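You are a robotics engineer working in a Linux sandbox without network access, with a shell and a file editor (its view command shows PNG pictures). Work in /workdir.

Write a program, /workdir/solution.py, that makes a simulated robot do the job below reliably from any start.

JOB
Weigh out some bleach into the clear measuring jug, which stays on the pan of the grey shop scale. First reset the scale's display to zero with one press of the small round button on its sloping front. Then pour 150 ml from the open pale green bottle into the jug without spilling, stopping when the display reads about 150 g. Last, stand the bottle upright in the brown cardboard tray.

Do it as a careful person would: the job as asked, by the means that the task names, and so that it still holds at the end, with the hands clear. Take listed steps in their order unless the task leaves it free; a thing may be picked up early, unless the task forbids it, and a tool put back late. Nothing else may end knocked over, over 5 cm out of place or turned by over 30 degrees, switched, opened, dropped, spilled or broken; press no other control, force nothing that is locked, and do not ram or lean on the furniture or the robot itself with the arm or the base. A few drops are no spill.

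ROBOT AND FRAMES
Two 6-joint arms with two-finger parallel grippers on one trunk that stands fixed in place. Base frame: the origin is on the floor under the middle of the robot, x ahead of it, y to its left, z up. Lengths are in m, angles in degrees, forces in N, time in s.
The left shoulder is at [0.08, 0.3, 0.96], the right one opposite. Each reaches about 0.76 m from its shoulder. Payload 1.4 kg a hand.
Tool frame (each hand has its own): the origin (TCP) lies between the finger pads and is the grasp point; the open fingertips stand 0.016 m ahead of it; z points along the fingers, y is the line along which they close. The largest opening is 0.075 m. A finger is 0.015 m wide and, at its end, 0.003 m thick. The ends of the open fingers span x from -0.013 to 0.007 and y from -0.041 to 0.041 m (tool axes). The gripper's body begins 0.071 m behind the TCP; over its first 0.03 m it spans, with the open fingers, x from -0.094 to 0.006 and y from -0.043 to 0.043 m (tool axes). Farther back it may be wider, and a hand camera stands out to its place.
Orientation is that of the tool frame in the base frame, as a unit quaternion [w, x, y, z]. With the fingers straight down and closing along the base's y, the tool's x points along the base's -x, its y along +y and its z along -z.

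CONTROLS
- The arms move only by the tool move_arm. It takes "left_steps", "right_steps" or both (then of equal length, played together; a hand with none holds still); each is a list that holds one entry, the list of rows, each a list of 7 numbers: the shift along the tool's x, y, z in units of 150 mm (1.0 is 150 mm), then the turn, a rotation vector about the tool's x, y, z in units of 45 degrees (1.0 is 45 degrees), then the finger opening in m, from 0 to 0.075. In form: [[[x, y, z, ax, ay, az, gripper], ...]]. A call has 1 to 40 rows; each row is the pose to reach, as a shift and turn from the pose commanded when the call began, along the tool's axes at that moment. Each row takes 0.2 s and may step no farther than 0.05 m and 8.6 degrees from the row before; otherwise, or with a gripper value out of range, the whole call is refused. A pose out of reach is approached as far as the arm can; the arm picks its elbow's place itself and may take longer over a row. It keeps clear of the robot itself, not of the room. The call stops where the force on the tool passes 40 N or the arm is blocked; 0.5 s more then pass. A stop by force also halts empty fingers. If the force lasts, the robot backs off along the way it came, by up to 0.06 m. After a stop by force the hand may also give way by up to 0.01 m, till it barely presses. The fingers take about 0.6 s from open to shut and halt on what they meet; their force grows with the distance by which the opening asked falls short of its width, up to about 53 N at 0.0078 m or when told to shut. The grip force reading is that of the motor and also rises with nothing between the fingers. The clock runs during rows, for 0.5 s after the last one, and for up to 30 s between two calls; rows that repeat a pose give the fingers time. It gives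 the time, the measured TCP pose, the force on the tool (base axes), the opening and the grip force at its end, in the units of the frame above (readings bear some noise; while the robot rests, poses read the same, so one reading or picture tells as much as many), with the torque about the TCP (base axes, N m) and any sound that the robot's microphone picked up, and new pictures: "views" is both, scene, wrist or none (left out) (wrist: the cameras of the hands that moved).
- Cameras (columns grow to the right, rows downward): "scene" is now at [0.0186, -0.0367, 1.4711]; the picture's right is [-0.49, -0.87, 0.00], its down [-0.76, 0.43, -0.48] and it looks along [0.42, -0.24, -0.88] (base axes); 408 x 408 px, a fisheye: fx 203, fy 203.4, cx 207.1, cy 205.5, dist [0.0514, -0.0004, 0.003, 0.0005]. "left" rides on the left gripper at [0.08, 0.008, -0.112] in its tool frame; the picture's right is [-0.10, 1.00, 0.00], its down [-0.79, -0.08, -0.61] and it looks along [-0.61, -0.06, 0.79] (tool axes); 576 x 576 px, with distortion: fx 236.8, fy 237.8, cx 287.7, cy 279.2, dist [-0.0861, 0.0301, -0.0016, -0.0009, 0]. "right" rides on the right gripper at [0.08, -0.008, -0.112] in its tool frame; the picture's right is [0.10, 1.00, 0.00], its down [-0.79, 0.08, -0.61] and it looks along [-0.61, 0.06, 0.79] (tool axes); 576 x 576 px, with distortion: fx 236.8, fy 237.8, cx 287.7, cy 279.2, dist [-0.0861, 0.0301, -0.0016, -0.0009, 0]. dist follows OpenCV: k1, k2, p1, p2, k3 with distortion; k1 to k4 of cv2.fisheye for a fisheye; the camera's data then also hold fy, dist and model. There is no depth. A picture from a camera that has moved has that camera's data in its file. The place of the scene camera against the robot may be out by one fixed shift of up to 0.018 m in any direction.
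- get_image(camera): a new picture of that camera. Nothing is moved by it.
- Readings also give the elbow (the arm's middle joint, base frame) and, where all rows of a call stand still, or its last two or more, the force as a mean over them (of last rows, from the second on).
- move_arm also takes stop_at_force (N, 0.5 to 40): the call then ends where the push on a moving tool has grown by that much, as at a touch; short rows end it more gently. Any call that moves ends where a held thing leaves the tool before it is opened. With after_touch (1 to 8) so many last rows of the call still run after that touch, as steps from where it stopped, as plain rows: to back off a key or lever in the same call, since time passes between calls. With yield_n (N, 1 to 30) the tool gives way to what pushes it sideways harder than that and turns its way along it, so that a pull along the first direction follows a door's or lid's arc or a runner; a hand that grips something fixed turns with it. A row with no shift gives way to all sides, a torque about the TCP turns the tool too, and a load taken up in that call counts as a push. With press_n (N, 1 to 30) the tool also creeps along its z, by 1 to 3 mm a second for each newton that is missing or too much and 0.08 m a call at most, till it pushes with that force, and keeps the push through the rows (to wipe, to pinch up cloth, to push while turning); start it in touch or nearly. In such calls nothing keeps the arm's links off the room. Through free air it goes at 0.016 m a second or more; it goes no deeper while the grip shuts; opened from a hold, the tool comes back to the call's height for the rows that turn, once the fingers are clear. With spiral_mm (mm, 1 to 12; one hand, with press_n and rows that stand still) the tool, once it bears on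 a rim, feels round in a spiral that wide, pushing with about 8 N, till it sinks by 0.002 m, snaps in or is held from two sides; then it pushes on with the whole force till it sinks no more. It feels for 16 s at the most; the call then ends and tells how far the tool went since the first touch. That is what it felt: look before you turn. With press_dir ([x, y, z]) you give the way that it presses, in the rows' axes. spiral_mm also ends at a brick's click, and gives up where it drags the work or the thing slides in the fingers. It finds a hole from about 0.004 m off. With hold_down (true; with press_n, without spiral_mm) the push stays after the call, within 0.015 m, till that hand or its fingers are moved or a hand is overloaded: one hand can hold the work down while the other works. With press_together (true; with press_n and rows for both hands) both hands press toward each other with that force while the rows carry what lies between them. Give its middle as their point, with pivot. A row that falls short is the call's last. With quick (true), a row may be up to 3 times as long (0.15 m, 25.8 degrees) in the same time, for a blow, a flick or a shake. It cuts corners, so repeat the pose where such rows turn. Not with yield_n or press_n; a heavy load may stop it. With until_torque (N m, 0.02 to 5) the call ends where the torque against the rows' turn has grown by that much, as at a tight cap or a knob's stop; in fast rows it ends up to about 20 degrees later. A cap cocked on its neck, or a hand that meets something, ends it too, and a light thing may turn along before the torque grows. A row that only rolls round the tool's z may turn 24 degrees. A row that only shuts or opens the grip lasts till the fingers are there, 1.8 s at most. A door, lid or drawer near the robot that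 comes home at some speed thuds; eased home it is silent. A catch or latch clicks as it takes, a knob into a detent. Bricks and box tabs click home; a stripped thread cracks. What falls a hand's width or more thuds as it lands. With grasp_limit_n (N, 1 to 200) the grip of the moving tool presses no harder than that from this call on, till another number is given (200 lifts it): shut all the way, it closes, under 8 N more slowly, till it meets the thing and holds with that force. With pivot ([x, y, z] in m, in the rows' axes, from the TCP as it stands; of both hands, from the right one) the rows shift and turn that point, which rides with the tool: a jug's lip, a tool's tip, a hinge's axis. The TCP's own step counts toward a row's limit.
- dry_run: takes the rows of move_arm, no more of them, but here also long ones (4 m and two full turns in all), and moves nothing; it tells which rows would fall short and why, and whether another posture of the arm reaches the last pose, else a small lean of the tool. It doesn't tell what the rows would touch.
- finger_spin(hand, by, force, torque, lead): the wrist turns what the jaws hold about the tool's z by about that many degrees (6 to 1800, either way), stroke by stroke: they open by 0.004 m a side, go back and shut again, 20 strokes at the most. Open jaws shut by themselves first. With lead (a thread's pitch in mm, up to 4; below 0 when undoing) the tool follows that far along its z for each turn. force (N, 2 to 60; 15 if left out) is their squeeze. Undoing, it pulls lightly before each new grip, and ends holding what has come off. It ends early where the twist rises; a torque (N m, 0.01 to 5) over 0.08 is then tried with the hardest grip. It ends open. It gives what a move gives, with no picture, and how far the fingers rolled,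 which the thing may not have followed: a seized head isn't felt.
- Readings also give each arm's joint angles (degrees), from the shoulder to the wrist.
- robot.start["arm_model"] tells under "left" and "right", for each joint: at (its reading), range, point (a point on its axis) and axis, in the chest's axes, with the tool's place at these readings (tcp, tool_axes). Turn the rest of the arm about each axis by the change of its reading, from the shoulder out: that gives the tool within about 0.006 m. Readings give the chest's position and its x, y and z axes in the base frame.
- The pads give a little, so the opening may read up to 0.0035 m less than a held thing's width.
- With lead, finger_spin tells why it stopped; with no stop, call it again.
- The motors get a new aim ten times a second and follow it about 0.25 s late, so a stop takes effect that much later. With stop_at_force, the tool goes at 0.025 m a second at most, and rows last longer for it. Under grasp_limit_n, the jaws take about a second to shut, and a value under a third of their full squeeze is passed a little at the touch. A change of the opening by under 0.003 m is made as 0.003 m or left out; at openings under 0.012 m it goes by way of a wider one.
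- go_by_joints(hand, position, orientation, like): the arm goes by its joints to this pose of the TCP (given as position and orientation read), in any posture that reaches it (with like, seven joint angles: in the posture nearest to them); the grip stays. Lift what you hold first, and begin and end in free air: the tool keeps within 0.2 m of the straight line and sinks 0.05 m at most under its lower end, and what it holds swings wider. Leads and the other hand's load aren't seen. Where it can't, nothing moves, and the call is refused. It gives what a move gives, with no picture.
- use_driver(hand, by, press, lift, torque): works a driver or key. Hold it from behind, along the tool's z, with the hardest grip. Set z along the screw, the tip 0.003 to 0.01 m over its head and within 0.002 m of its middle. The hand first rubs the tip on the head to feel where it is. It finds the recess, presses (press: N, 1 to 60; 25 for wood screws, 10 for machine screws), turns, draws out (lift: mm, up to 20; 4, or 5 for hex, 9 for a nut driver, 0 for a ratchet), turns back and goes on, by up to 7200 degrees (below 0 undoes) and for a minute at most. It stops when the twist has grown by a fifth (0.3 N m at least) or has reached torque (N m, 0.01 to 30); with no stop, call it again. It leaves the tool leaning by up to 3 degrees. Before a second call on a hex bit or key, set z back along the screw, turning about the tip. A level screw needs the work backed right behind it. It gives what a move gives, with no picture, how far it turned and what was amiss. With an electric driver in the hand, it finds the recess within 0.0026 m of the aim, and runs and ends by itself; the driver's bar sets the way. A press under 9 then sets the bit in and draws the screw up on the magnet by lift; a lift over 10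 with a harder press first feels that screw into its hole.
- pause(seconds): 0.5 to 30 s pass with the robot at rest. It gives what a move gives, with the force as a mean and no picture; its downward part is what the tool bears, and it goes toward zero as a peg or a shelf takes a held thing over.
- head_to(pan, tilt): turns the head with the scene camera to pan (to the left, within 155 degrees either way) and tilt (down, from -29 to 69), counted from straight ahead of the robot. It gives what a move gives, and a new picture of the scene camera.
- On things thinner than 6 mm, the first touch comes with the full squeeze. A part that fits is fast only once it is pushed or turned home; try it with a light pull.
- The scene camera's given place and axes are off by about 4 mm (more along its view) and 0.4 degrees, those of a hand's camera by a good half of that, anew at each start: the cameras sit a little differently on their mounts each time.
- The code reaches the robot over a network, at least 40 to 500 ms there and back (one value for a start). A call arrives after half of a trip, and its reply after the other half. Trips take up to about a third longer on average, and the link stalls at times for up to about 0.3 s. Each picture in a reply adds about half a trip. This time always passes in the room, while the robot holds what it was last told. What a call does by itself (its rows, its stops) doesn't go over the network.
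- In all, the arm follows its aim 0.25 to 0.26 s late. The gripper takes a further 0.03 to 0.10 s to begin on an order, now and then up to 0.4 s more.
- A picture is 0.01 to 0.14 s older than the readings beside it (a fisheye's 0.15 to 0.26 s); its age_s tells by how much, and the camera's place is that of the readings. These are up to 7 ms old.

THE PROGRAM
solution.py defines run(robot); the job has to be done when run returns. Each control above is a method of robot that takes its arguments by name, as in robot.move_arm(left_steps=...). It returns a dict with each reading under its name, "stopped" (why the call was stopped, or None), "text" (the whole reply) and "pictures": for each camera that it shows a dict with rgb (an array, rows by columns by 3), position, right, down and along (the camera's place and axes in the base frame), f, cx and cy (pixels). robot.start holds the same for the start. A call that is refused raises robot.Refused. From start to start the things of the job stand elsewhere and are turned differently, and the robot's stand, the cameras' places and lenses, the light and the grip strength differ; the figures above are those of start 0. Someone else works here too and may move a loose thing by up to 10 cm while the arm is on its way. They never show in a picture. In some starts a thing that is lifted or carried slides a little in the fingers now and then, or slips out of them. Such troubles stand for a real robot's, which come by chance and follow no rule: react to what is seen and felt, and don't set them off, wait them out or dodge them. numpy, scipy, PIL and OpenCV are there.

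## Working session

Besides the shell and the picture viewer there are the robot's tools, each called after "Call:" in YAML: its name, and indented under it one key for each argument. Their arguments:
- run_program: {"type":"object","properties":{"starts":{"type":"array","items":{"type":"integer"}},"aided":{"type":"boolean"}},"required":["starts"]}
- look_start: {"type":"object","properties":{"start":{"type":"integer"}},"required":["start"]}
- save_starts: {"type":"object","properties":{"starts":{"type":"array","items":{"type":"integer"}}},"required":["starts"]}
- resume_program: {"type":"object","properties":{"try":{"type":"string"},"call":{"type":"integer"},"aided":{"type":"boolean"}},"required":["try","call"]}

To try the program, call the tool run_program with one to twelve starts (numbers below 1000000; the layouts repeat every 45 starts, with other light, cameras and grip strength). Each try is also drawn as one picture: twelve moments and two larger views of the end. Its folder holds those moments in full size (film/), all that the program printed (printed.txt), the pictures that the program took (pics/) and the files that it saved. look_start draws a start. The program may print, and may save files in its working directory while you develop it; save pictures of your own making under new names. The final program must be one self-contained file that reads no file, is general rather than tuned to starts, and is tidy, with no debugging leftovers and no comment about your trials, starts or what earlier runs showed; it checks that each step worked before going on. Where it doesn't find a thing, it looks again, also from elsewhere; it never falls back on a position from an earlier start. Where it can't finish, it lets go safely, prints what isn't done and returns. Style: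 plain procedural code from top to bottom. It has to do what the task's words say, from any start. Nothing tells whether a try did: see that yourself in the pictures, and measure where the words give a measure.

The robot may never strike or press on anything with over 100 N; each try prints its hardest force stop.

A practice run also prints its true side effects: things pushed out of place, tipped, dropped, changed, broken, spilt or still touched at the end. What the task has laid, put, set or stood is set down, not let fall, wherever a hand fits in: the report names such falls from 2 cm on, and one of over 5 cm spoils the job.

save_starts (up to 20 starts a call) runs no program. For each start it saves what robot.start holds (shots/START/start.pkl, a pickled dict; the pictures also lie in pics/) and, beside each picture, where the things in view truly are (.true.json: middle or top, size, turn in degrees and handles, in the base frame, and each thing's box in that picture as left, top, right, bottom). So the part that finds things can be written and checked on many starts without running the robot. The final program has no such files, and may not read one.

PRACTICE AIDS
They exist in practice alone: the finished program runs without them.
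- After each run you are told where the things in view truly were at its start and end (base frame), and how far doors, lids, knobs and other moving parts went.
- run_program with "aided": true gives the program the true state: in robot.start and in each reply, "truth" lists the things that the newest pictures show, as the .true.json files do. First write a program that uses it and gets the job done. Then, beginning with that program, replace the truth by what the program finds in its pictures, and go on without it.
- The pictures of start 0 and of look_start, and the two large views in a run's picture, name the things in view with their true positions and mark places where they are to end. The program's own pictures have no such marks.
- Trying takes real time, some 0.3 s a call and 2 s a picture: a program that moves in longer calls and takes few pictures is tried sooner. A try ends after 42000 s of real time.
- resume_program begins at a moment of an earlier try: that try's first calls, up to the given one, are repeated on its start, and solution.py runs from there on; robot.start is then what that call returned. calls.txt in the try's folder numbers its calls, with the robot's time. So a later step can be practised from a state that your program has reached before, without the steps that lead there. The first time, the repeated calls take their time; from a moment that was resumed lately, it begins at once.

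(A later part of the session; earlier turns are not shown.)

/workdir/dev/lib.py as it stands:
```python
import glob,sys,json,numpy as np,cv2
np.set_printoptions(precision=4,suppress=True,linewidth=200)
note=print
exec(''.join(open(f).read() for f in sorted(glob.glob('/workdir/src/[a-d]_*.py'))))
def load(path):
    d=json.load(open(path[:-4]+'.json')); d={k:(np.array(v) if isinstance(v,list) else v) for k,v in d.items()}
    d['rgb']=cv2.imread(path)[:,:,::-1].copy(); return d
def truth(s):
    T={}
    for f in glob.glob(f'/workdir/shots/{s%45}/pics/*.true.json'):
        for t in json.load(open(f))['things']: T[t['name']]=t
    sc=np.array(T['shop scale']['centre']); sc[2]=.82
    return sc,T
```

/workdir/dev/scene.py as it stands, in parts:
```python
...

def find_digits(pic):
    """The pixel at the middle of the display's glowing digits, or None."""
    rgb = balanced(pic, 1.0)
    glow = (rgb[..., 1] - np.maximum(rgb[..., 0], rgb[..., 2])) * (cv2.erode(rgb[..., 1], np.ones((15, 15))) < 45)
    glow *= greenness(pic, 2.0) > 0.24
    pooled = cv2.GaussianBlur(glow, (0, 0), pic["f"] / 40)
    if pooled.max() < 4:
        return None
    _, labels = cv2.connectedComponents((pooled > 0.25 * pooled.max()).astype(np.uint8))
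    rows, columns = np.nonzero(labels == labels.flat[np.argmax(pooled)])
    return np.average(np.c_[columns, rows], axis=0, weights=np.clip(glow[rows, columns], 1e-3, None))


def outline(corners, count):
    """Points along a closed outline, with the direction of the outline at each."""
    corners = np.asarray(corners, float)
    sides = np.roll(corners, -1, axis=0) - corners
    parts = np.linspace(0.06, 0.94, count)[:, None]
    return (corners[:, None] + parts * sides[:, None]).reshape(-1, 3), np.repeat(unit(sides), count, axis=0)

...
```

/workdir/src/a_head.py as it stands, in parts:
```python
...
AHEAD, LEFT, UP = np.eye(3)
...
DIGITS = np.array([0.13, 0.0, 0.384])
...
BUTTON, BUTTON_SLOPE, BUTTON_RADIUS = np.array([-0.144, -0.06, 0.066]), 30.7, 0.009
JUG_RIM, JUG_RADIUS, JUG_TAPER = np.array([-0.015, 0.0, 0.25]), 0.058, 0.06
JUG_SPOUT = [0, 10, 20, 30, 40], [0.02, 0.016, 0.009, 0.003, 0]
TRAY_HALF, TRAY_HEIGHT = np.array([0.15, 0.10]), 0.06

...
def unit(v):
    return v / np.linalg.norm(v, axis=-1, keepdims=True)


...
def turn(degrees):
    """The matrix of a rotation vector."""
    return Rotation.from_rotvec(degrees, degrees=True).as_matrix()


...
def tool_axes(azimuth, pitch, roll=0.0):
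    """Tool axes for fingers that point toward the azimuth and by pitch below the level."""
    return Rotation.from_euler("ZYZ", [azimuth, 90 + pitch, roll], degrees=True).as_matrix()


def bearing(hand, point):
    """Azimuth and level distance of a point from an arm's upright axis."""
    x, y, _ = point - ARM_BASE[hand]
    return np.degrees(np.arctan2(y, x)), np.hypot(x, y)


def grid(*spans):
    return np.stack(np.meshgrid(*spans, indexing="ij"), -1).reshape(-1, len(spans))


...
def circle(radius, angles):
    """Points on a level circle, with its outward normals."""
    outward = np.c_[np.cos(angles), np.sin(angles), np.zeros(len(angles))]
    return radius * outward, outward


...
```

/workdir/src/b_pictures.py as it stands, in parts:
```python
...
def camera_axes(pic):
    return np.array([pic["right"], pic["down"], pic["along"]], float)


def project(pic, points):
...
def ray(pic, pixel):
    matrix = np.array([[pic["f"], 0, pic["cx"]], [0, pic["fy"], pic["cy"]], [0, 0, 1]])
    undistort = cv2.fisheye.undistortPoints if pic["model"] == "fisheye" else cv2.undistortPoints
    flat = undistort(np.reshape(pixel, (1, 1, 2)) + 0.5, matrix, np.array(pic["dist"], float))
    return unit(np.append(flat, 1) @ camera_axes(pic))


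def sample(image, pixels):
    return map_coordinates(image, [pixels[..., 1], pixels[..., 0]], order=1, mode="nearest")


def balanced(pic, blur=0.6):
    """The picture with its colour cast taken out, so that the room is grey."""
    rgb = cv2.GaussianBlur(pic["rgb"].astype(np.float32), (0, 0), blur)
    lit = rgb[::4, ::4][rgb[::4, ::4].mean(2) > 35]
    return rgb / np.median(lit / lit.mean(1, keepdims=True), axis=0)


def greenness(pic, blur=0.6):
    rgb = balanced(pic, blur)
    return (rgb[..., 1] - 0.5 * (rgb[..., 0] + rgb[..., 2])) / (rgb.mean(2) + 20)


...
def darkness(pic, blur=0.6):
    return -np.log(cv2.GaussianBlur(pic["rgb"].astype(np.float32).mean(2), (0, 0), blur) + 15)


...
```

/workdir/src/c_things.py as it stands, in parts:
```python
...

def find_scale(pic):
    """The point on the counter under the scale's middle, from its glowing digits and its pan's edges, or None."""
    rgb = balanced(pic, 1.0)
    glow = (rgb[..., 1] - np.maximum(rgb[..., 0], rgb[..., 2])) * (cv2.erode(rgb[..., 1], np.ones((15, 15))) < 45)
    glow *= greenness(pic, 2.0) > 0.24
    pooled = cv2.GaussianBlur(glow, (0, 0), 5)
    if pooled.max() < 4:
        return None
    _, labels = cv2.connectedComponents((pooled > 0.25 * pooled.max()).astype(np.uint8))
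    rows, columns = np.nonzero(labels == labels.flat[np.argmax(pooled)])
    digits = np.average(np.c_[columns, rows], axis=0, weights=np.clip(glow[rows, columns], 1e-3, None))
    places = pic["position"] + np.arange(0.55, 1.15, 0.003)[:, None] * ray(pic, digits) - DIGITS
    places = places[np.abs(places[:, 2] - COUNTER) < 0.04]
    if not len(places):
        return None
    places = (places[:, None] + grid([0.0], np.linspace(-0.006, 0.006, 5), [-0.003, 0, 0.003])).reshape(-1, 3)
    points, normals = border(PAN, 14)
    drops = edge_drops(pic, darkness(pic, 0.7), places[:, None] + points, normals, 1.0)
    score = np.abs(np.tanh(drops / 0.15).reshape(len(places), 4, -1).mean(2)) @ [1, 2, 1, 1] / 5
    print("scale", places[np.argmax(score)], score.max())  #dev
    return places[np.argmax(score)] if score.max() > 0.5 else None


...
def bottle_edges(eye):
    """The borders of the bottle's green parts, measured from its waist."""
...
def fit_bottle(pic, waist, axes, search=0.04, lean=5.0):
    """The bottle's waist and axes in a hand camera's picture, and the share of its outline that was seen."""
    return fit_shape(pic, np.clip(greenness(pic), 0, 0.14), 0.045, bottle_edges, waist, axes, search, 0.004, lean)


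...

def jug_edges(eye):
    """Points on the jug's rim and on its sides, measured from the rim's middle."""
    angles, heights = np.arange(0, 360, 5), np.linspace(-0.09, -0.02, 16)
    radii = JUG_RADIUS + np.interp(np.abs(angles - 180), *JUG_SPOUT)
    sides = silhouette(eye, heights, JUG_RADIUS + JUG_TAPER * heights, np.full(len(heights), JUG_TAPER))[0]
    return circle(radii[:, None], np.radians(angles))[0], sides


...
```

View /workdir/tmp/a.png

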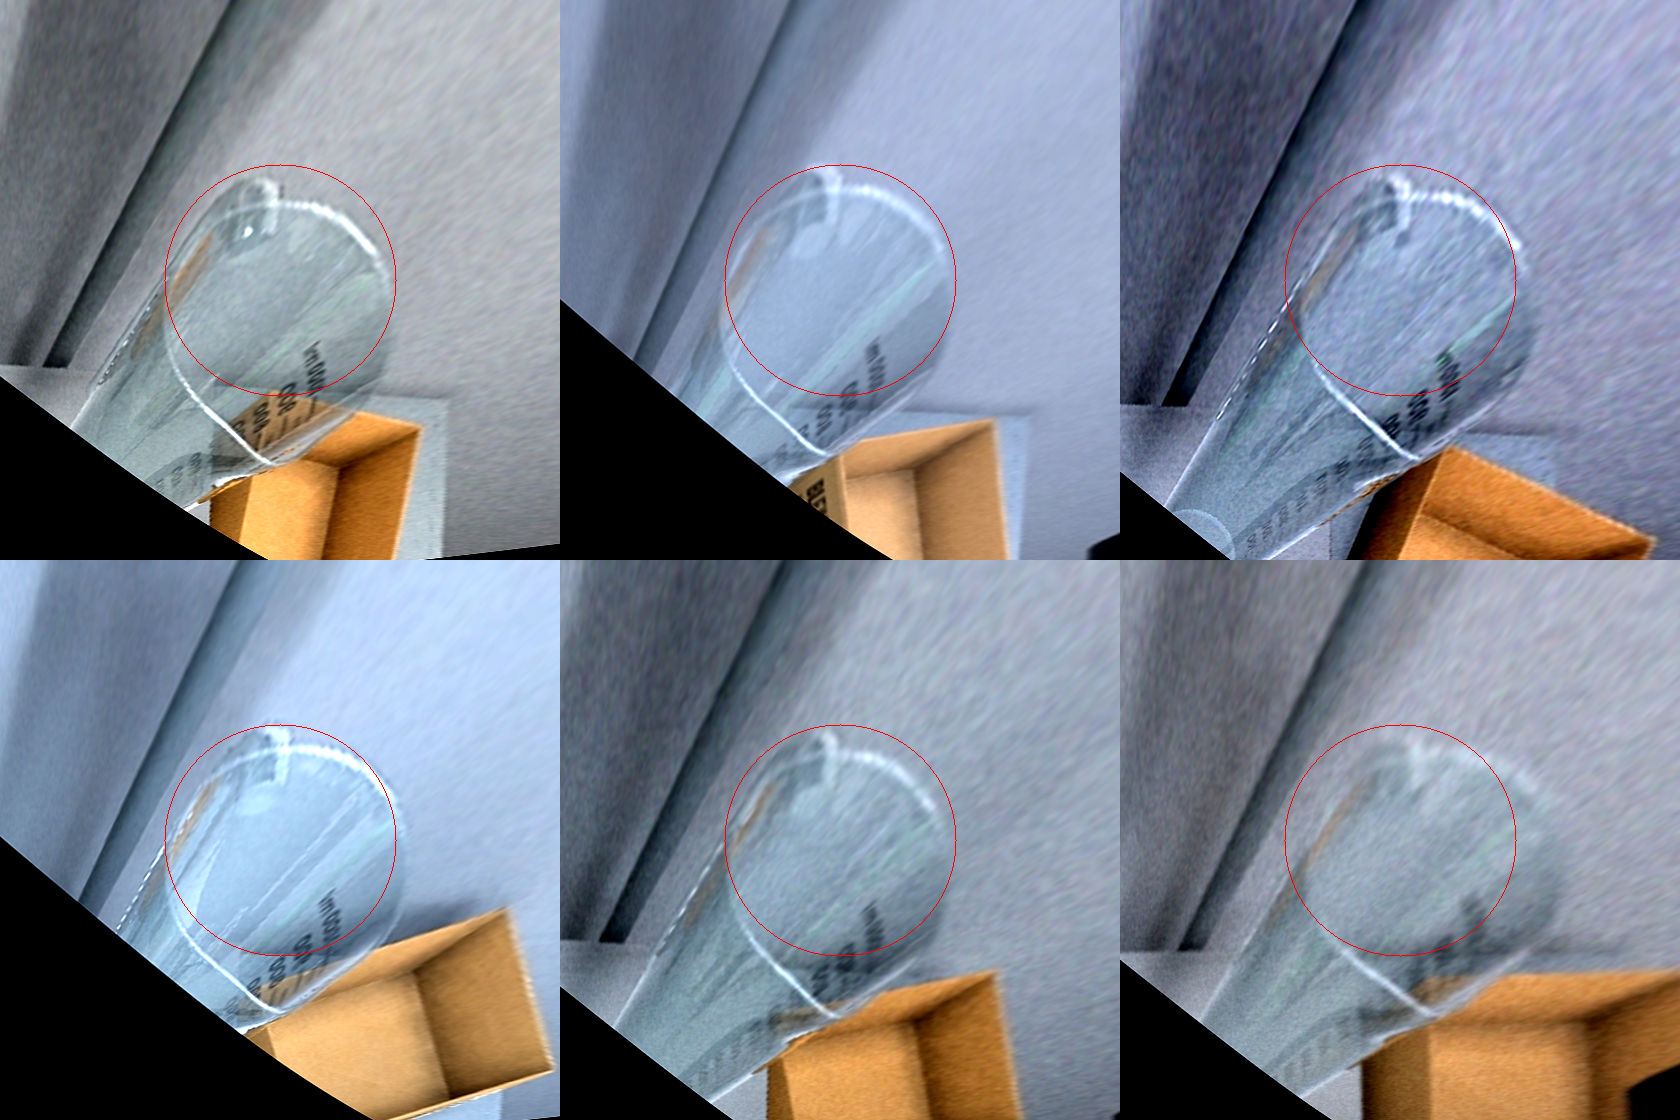

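```bash
cd /workdir && python3 - <<'EOF'
s=open('src/c_things.py').read()
s=s[:s.index('def jug_edges')]
s+='''def aimed(pic, point, pixel, lift=0.0, roll=0.0):
    """The picture with its camera's pose set right, so that a known point falls on its pixel."""
    position = pic["position"] + lift * UP
    sight = unit(point - position)
    axes = camera_axes(pic) @ (turn(roll * sight) @ turn(np.degrees(np.cross(ray(pic, pixel), sight)))).T
    return {**pic, "position": position, "right": axes[0], "down": axes[1], "along": axes[2]}


def find_jug(pic, scale):
    """The middle of the jug's rim, which shows as a thin bright line, and the true pose of the camera; or None."""
    digits, dark = find_digits(pic), darkness(pic, 0.8)
    if digits is None:
        return None
    glint = np.pad(np.tanh((cv2.blur(dark, (1, 7)) - dark) / 0.025)[1:-1, 1:-1], 1)
    step, span = 0.0015, np.arange(-126, 127)
    level = scale + JUG_RIM + grid(step * span, step * span, [0.0]).reshape(len(span), -1, 3)
    angles = np.radians(np.arange(0, 360, 1.0))
    rim, outward = circle(JUG_RADIUS / np.cos(np.maximum(JUG_SPOUT - np.abs(angles - np.pi), 0))[:, None], angles)
    kernel = np.zeros((111, 111), np.float32)
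    np.add.at(kernel, tuple((rim[:, :2] / step + 55).round().astype(int).T),
              np.abs(outward @ unit(scale + JUG_RIM - pic["position"])))
    best, jug = 0.3, None
    for lift, roll in grid(np.arange(-0.04, 0.031, 0.003), np.arange(-4.5, 4.6, 1.5)):
        camera = aimed(pic, scale + DIGITS, digits, lift, roll)
        score = cv2.filter2D(sample(glint, project(camera, level)), -1, kernel / kernel.sum())[55:-55, 55:-55]
        if score.max() > best:
            best, jug = score.max(), (level[55:-55, 55:-55].reshape(-1, 3)[np.argmax(score)], camera)
            _log = lift, roll  #dev
    note("jug", jug and (jug[0] - scale - JUG_RIM, np.round(_log, 3)), round(float(best), 2))  #dev
    return jug

'''
old=s[s.index('def find_scale'):s.index('    places = pic["position"] + np.arange(0.55')]
new='''def find_digits(pic):
    """The pixel in the middle of the display's glowing green digits, or None."""
    rgb = balanced(pic, 1.0)
    glow = (rgb[..., 1] - np.maximum(rgb[..., 0], rgb[..., 2])) * (cv2.erode(rgb[..., 1], np.ones((15, 15))) < 45)
    glow *= greenness(pic, 2.0) > 0.24
    pooled = cv2.GaussianBlur(glow, (0, 0), 5)
    if pooled.max() < 4:
        return None
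    _, labels = cv2.connectedComponents((pooled > 0.25 * pooled.max()).astype(np.uint8))
    rows, columns = np.nonzero(labels == labels.flat[np.argmax(pooled)])
    return np.average(np.c_[columns, rows], axis=0, weights=np.clip(glow[rows, columns], 1e-3, None))


def find_scale(pic):
    """The point on the counter under the scale's middle, from its digits and its pan's edges, or None."""
    digits = find_digits(pic)
    if digits is None:
        return None
'''
s=s.replace(old,new)
open('src/c_things.py','w').write(s)
s=open('src/a_head.py').read()
a=s.index('JUG_RIM, JUG_RADIUS'); b=s.index('TRAY_HALF')
s=s[:a]+"JUG_RIM, JUG_RADIUS, JUG_SPOUT = np.array([-0.025, 0.0, 0.25]), 0.058, np.radians(40)\n"+s[b:]
open('src/a_head.py','w').write(s)
EOF
cat > tmp/t13.py <<'EOF'
exec(open('dev/lib.py').read())
import time
fs=[(s,f) for s in (0,1,3,5,8,10,14,17,18,21,32,34) for f in sorted(glob.glob(f'runs/012_start{s}/pics/*_left.png'))[1:]]
fs+=[(s,sorted(glob.glob(f'runs/011_start{s}/pics/*_left.png'))[k]) for s in (2,20,33) for k in (1,-2)]
tiles=[]
for s,f in fs:
    pic=load(f); sc,T=truth(s); t=time.time(); print(s,end=' ')
    r=find_jug(pic,sc)
    im=cv2.resize(pic['rgb'][:,:,::-1],None,fx=2,fy=2,interpolation=cv2.INTER_CUBIC); im=np.clip((im.astype(float)-im[:300,200:500].mean())*2.5+128,0,255).astype(np.uint8)
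    if r:
        angles=np.radians(np.arange(0,360,10.))
        rim=circle(JUG_RADIUS / np.cos(np.maximum(JUG_SPOUT - np.abs(angles - np.pi), 0))[:, None], angles)[0]
        for p in project(r[1],r[0]+rim): cv2.circle(im,tuple(((p+.5)*2-.5).round().astype(int)),1,(0,0,255),-1)
    tiles.append(im[::-1,::-1][830:1110,600:950])
print(time.time()-t)
while len(tiles)%5: tiles.append(tiles[0]*0)
cv2.imwrite('tmp/a.png',np.vstack([np.hstack(tiles[i:i+5]) for i in range(0,len(tiles),5)]))
EOF
python3 tmp/t13.py
```

```text
0 jug (array([-0.0015, -0.015 , -0.    ]), array([0.026, 3.   ])) 0.57
1 jug (array([-0.0045, -0.015 , -0.    ]), array([ 0.011, -1.5  ])) 0.61
1 jug (array([-0.006, -0.003, -0.   ]), array([0.008, 0.   ])) 0.6
3 jug (array([ 0.0015, -0.0135, -0.    ]), array([0.02, 0.  ])) 0.59
3 jug (array([ 0.0015, -0.0045, -0.    ]), array([0.02, 0.  ])) 0.6
5 jug (array([ 0.0045, -0.0315, -0.    ]), array([ 0.014, -1.5  ])) 0.55
5 jug (array([-0.0015, -0.015 , -0.    ]), array([0.008, 0.   ])) 0.58
8 jug (array([-0.    , -0.0135, -0.    ]), array([0.02, 1.5 ])) 0.62
8 jug (array([-0.   , -0.003, -0.   ]), array([0.017, 1.5  ])) 0.6
10 jug (array([-0.   , -0.021, -0.   ]), array([0.02, 1.5 ])) 0.6
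14 jug (array([-0.0015, -0.021 , -0.    ]), array([0.011, 3.   ])) 0.58
14 jug (array([-0.0015, -0.012 , -0.    ]), array([0.008, 3.   ])) 0.57
17 jug (array([-0.    , -0.0165, -0.    ]), array([0.005, 0.   ])) 0.63
18 jug (array([-0.0045, -0.0225, -0.    ]), array([ 0.011, -1.5  ])) 0.58
18 jug (array([-0.    , -0.0105, -0.    ]), array([ 0.008, -1.5  ])) 0.6
21 jug (array([-0.006 , -0.0285, -0.    ]), array([0.014, 1.5  ])) 0.5
21 jug (array([-0.006 , -0.0075, -0.    ]), array([0.005, 3.   ])) 0.55
32 jug (array([-0.   , -0.018, -0.   ]), array([ 0.023, -1.5  ])) 0.57
34 jug (array([ 0.009 , -0.0225, -0.    ]), array([0.02, 4.5 ])) 0.61
34 jug (array([ 0.003 , -0.0075, -0.    ]), array([0.011, 4.5  ])) 0.62
2 jug (array([ 0.0135, -0.033 , -0.    ]), array([ 0.008, -4.5  ])) 0.56
2 jug (array([ 0.012 , -0.0315, -0.    ]), array([ 0.011, -3.   ])) 0.58
20 jug (array([ 0.0015, -0.0225, -0.    ]), array([ 0.011, -1.5  ])) 0.61
20 jug (array([ 0.0045, -0.0195, -0.    ]), array([ 0.008, -1.5  ])) 0.6
33 jug (array([ 0.009 , -0.0255, -0.    ]), array([0.029, 3.   ])) 0.52
33 jug (array([ 0.009 , -0.0195, -0.    ]), array([0.029, 3.   ])) 0.7
1.2726125717163086
```

View /workdir/tmp/a.png

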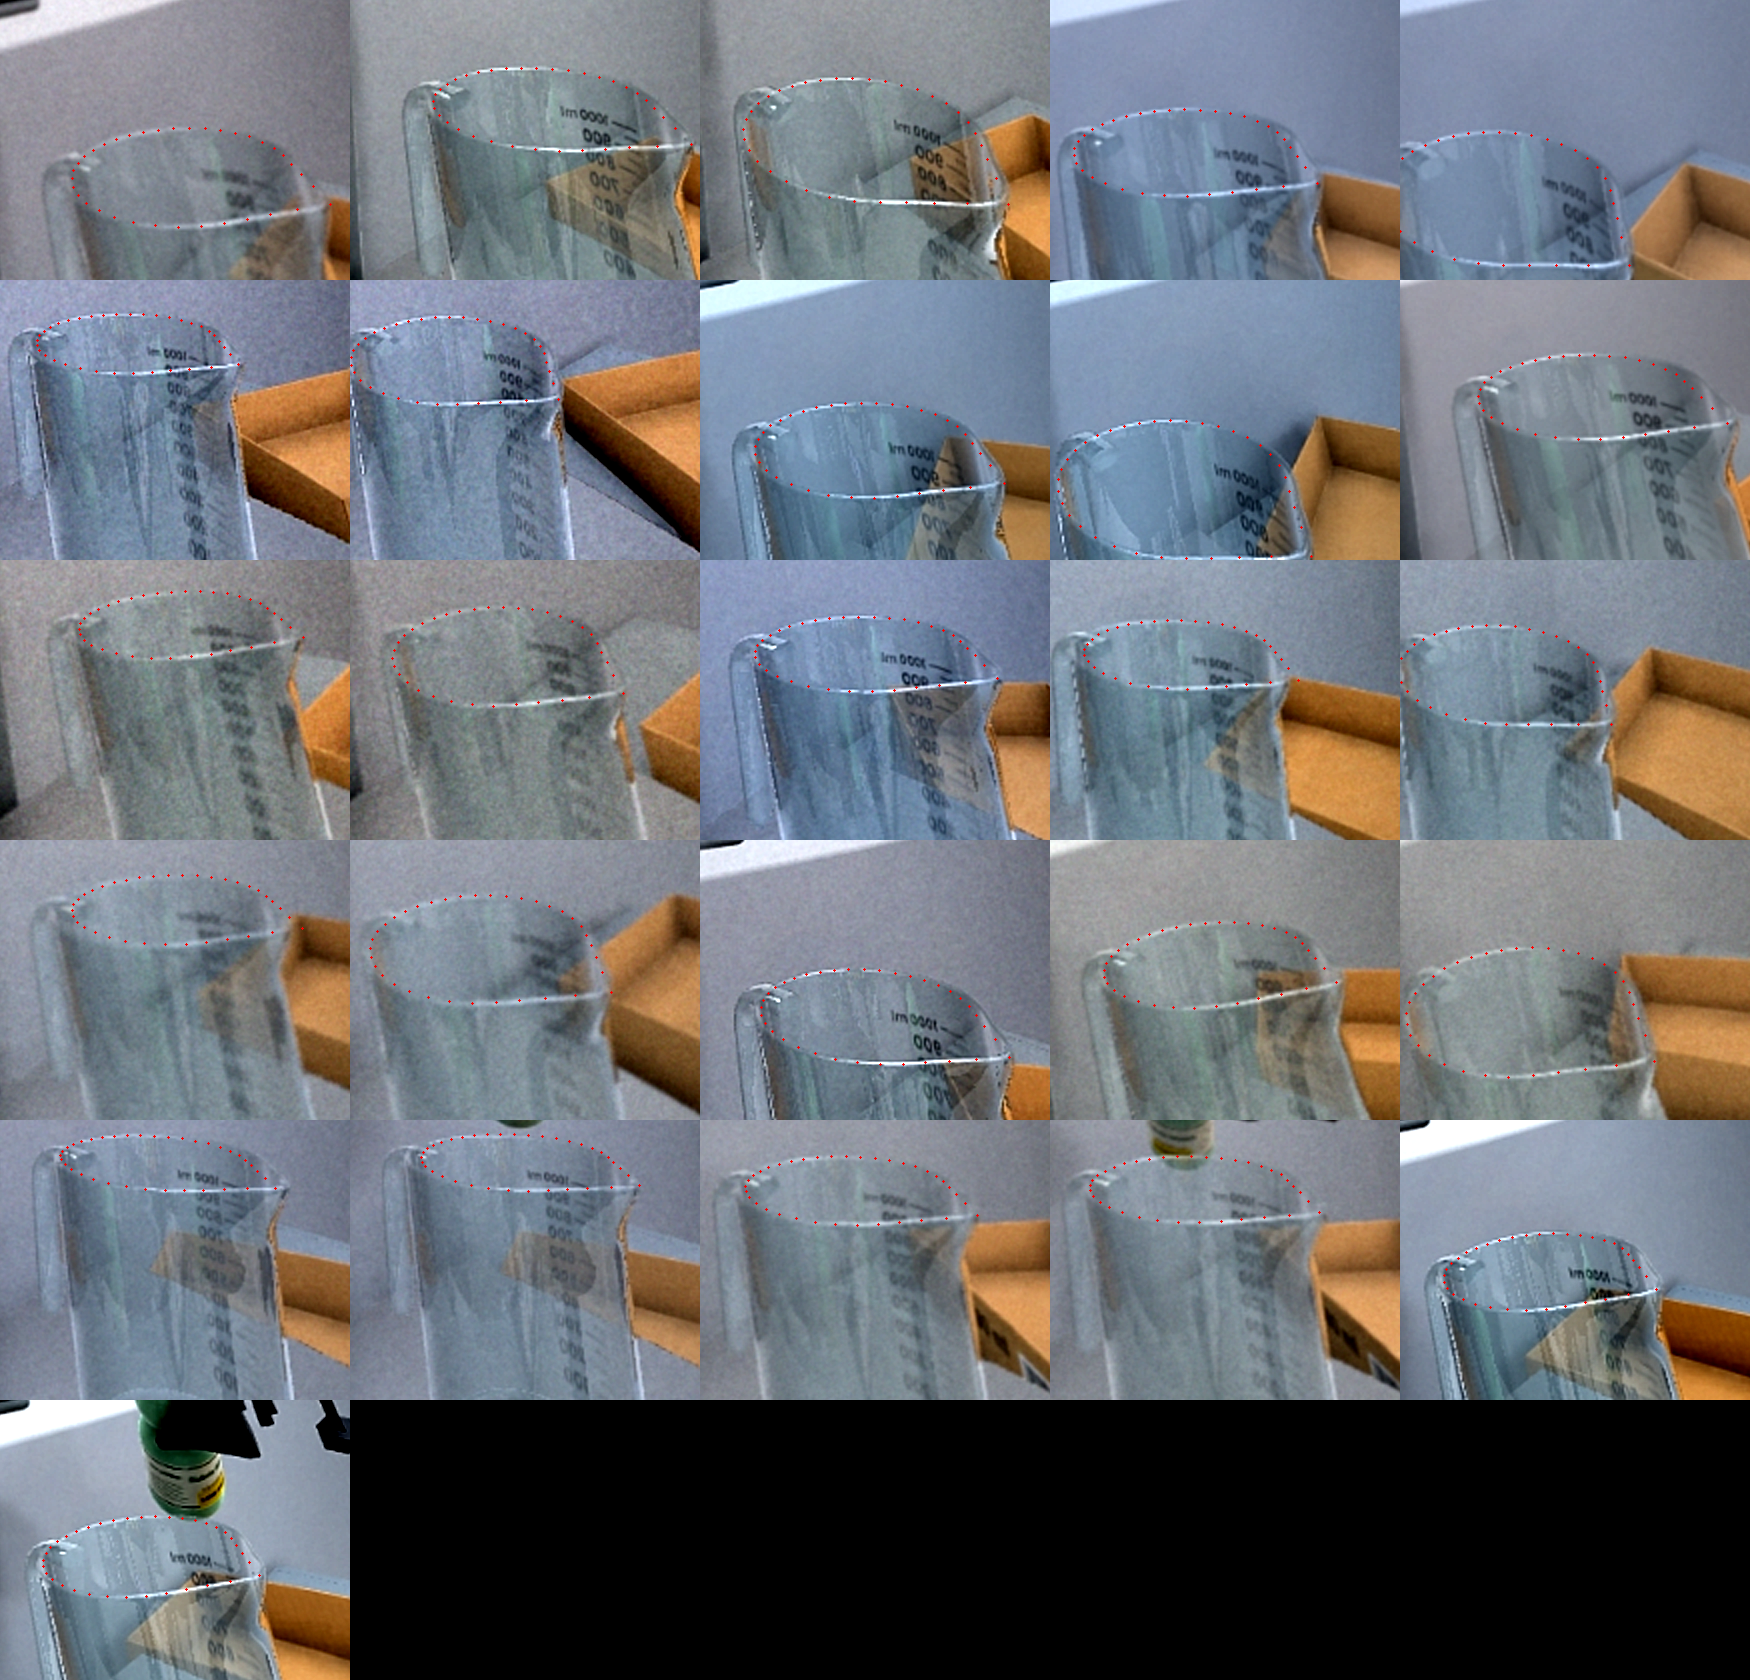

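```bash
cd /workdir && cat > tmp/t15.py <<'EOF'
exec(open('dev/lib.py').read())
note=lambda *a:None
data={2:[((.705,-.222,1.125),(.697,-.216,1.14)),((.681,-.133,1.127),(.674,-.124,1.14))],
20:[((.741,-.127,1.096),(.715,-.121,1.138)),((.707,-.038,1.093),(.681,-.033,1.136))],
33:[((.731,-.17,1.11),(.72,-.162,1.141)),((.699,-.082,1.115),(.691,-.07,1.148))]}
tiles=[]
for s in data:
    sc,T=truth(s)
    for f,(c,p) in zip(sorted(glob.glob(f'runs/011_start{s}/pics/*_left.png'))[-2:],data[s]):
        pic=load(f); c=np.array(c); p=np.array(p)
        rim,cam=find_jug(pic,sc)
        az=bearing('right',sc+JUG_RIM)[0]-5
        A=tool_axes(az,2,-45); G=tool_axes(az,15); B=A@G.T
        w,ax,share=fit_bottle(cam,p,B,0.05,6)
        cen=w-0.0105*ax[:,2]
        print(s,'abs',((cen-c)*1000).round(),'rel jug',((cen-rim-(c-sc-JUG_RIM))*1000).round(),'tilt',np.degrees(np.arccos(ax[2,2])).round(),ax[:,2],B[:,2],round(share,2))
        im=cv2.resize(pic['rgb'][:,:,::-1],None,fx=4,fy=4,interpolation=cv2.INTER_CUBIC)
        for q in project(cam,w+bottle_edges((cam['position']-w)@ax)[0]@ax.T): cv2.circle(im,tuple(((q+.5)*4-.5).round().astype(int)),1,(0,0,255),-1)
        x,y=(project(cam,w)*4).astype(int)
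        tiles.append(im[y-280:y+280,x-250:x+250][::-1,::-1])
cv2.imwrite('tmp/a.png',np.vstack([np.hstack(tiles[i::2]) for i in range(2)]))
EOF
python3 tmp/t15.py
```

```text
2 abs [ 25. -41.  -1.] rel jug [13. -9. -1.] tilt 42.0 [-0.4538  0.4927  0.7425] [-0.4469  0.5674  0.6916] 0.52
2 abs [ 26. -33.   4.] rel jug [ 20. -12.   4.] tilt 44.0 [-0.4651  0.5207  0.716 ] [-0.4469  0.5674  0.6916] 0.4
20 abs [ 5. -8.  8.] rel jug [ 0. 11.  8.] tilt 51.0 [-0.5842  0.5094  0.6319] [-0.5214  0.4998  0.6916] 0.39
20 abs [-9.  3. 10.] rel jug [-8. 17. 10.] tilt 53.0 [-0.4843  0.6328  0.6041] [-0.5214  0.4998  0.6916] 0.35
33 abs [  8. -28.   2.] rel jug [-1. -8.  2.] tilt 39.0 [-0.4268  0.4639  0.7763] [-0.4676  0.5504  0.6916] 0.53
33 abs [ 65. -89.  26.] rel jug [ 59. -71.  26.] tilt 44.0 [-0.4579  0.5282  0.715 ] [-0.4676  0.5504  0.6916] 0.28
```

View /workdir/tmp/a.png

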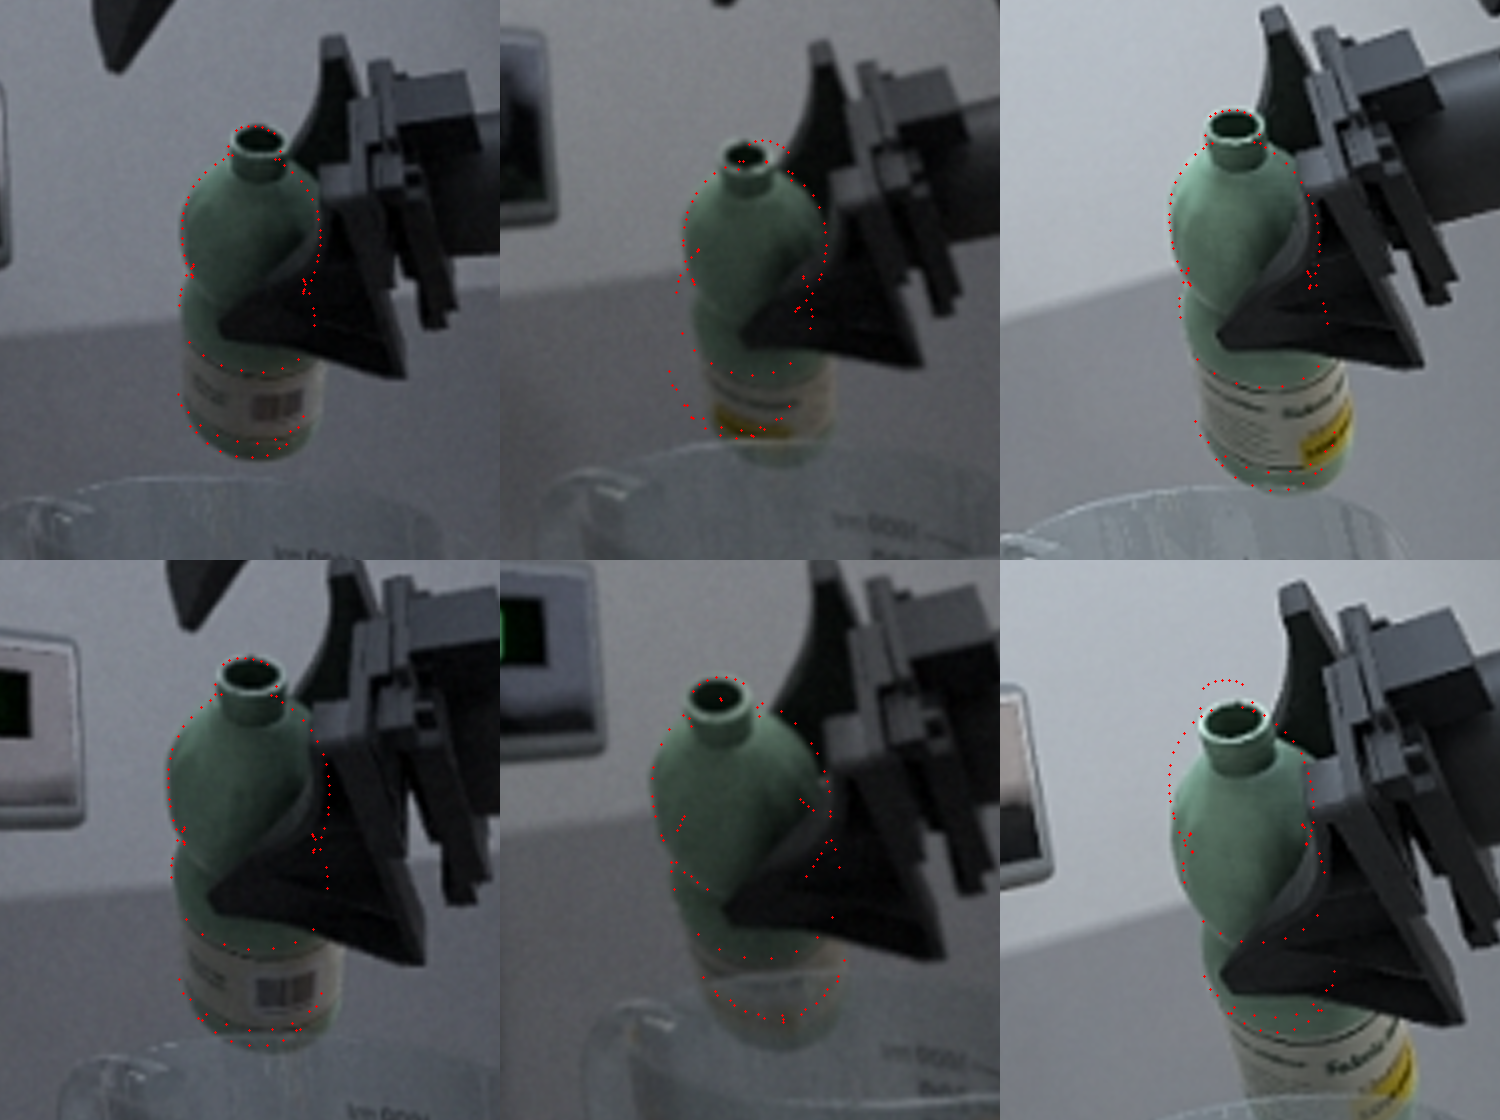

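```bash
cd /workdir && cat > tmp/t16.py <<'EOF'
exec(open('dev/lib.py').read())
fs=[(s,f'runs/012_start{s}/pics/002_scene.png') for s in (0,1,3,5,8,10,14,17,18,21,32,34)]+[(s,f'runs/011_start{s}/pics/002_scene.png') for s in (2,20,33)]
tiles=[]
import io,contextlib
for s,f in fs:
    pic=load(f); sc,T=truth(s)
    with contextlib.redirect_stdout(io.StringIO()): scale=find_scale(pic)
    dark=darkness(pic,0.5)
    step, span = 0.0015, np.arange(-126, 127)
    level = scale + JUG_RIM + grid(-step * span, -step * span, [0.0]).reshape(len(span), -1, 3)
    px=project(pic,level)
    im=cv2.remap(pic['rgb'][:,:,::-1].copy(),px[...,0].astype('f4'),px[...,1].astype('f4'),cv2.INTER_CUBIC)
    im=np.clip((im.astype(float)-im.mean())*2.5+128,0,255).astype(np.uint8)
    g=cv2.cvtColor(np.clip(128+3000*sample(greenness(pic,1.0),px),0,255).astype(np.uint8),cv2.COLOR_GRAY2BGR)
    cv2.circle(g,(126,126),39,(0,0,255),1)
    tiles.append(np.hstack([im,g]))
    print(s,((scale-sc)*1000).round())
cv2.imwrite('tmp/a.png',np.vstack([np.hstack(tiles[i:i+3]) for i in range(0,len(tiles),3)]))
EOF
python3 tmp/t16.py
```

```text
0 [ 6.  4. -1.]
1 [14.  3.  3.]
3 [ -4. -14.  -6.]
5 [-14.   3.  -4.]
8 [-5. -3.  4.]
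10 [ 9. -3. -1.]
14 [ 3. 11. -1.]
17 [ 8. -8. -1.]
18 [-12.   5.   7.]
21 [ 3. -3. -3.]
32 [-0.  8.  5.]
34 [  1. -15.   1.]
2 [15.  5. -3.]
20 [ 10. -10.   1.]
33 [-23.   7.   3.]
```

View /workdir/tmp/a.png

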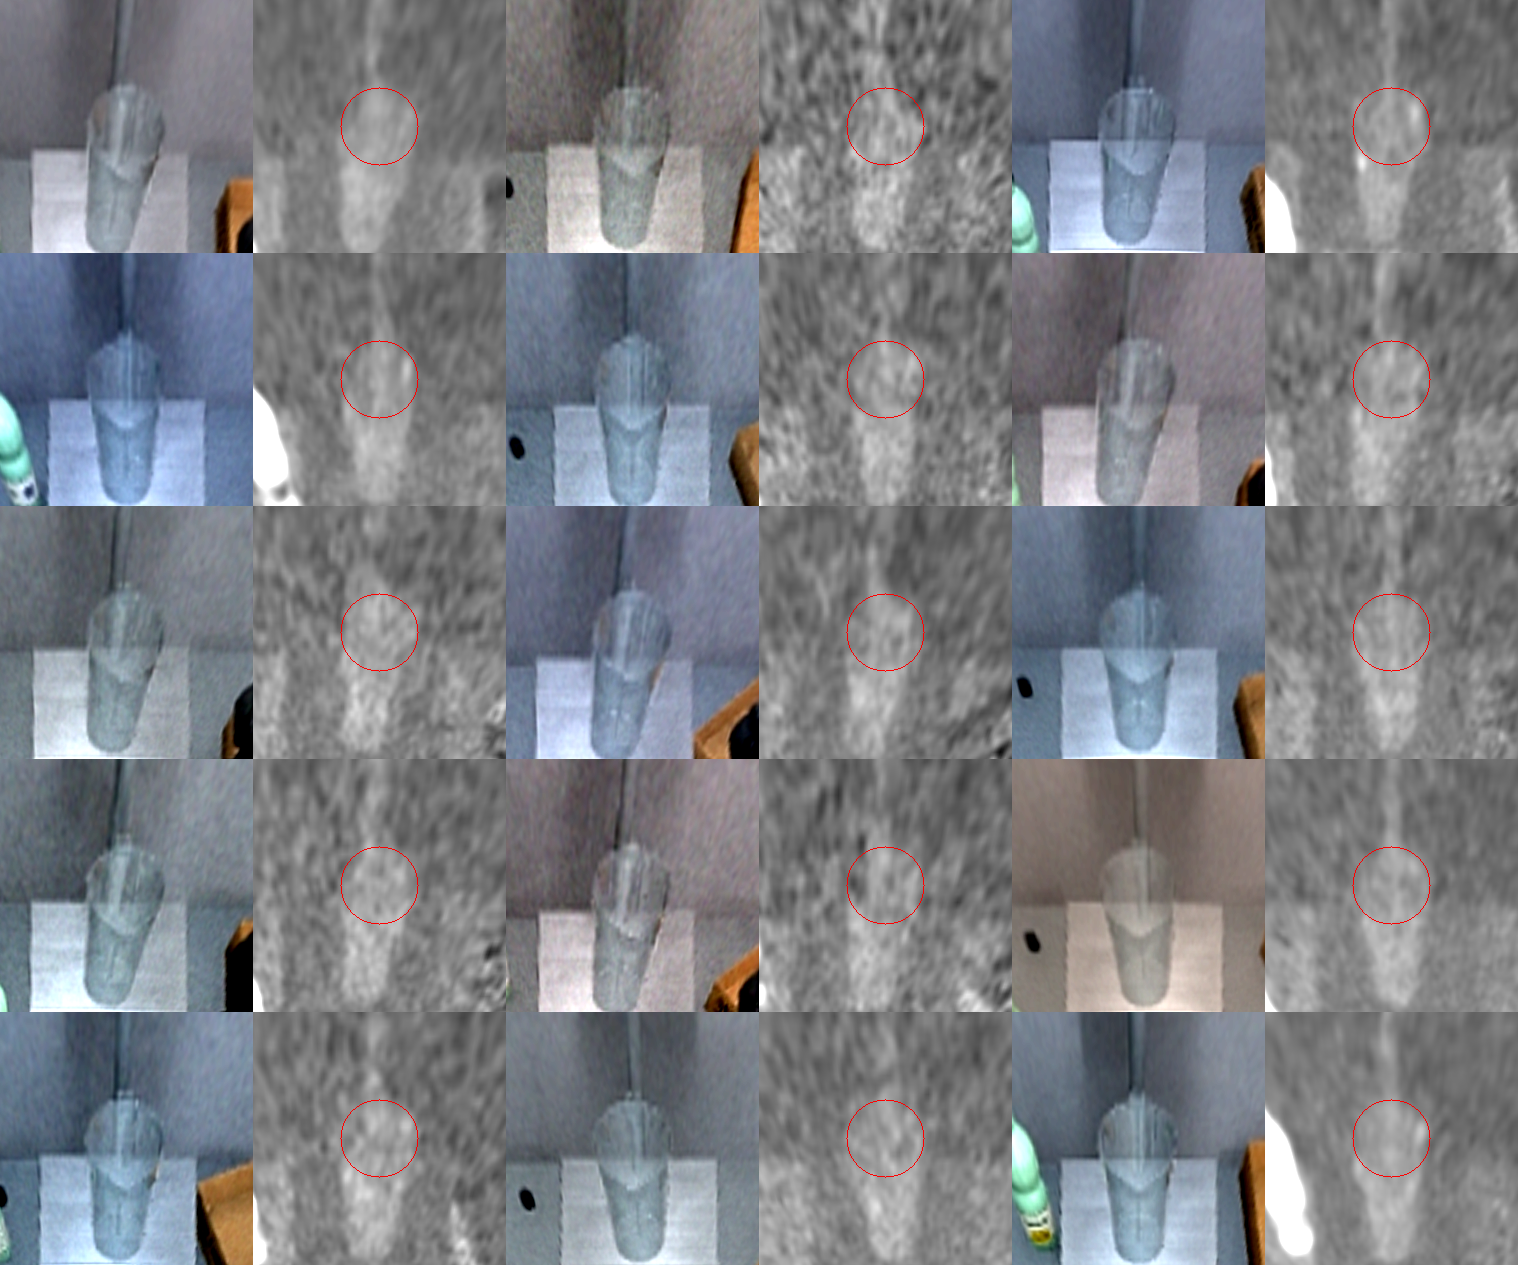

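```bash
cd /workdir
cat > tmp/t17.py <<'EOF'
exec(open('dev/lib.py').read())
def patch(pic,sc,step=.0004):
    d=find_digits(pic)
    cam=aimed(pic,sc+DIGITS,d)
    zs,ys=np.arange(-.018,.018,step),np.arange(-.042,.042,step)
    P=sc+DIGITS-grid(zs,ys,[0.])[:,::-1].reshape(len(zs),len(ys),3)
    px=project(cam,P)
    return cv2.remap(pic['rgb'][:,:,::-1].copy(),px[...,0].astype('f4'),px[...,1].astype('f4'),cv2.INTER_CUBIC)
fs=[(2,f) for f in sorted(glob.glob('runs/009_start2/pics/*_right.png'))[1:]]+[(2,f) for f in sorted(glob.glob('runs/008_start2/pics/*_right.png'))[1:][-6:]]
fs+=[(s,sorted(glob.glob(f'runs/012_start{s}/pics/*_left.png'))[1]) for s in (0,1,3,5,8,10,14,17,18,21,32,34)]+[(s,sorted(glob.glob(f'runs/011_start{s}/pics/*_left.png'))[-1]) for s in (2,20,33)]
tiles=[]
for s,f in fs:
    pic=load(f); sc,T=truth(s)
    try: t=patch(pic,sc)
    except Exception as e: print(f,e); continue
    cv2.putText(t,f[5:8]+' '+f.split('/')[-1][:3],(2,10),0,.35,(0,255,255),1); tiles.append(t)
while len(tiles)%7: tiles.append(tiles[0]*0)
cv2.imwrite('tmp/a.png',np.vstack([np.hstack(tiles[i:i+7]) for i in range(0,len(tiles),7)]))
EOF
python3 tmp/t17.py
```

```text
(no output)
```

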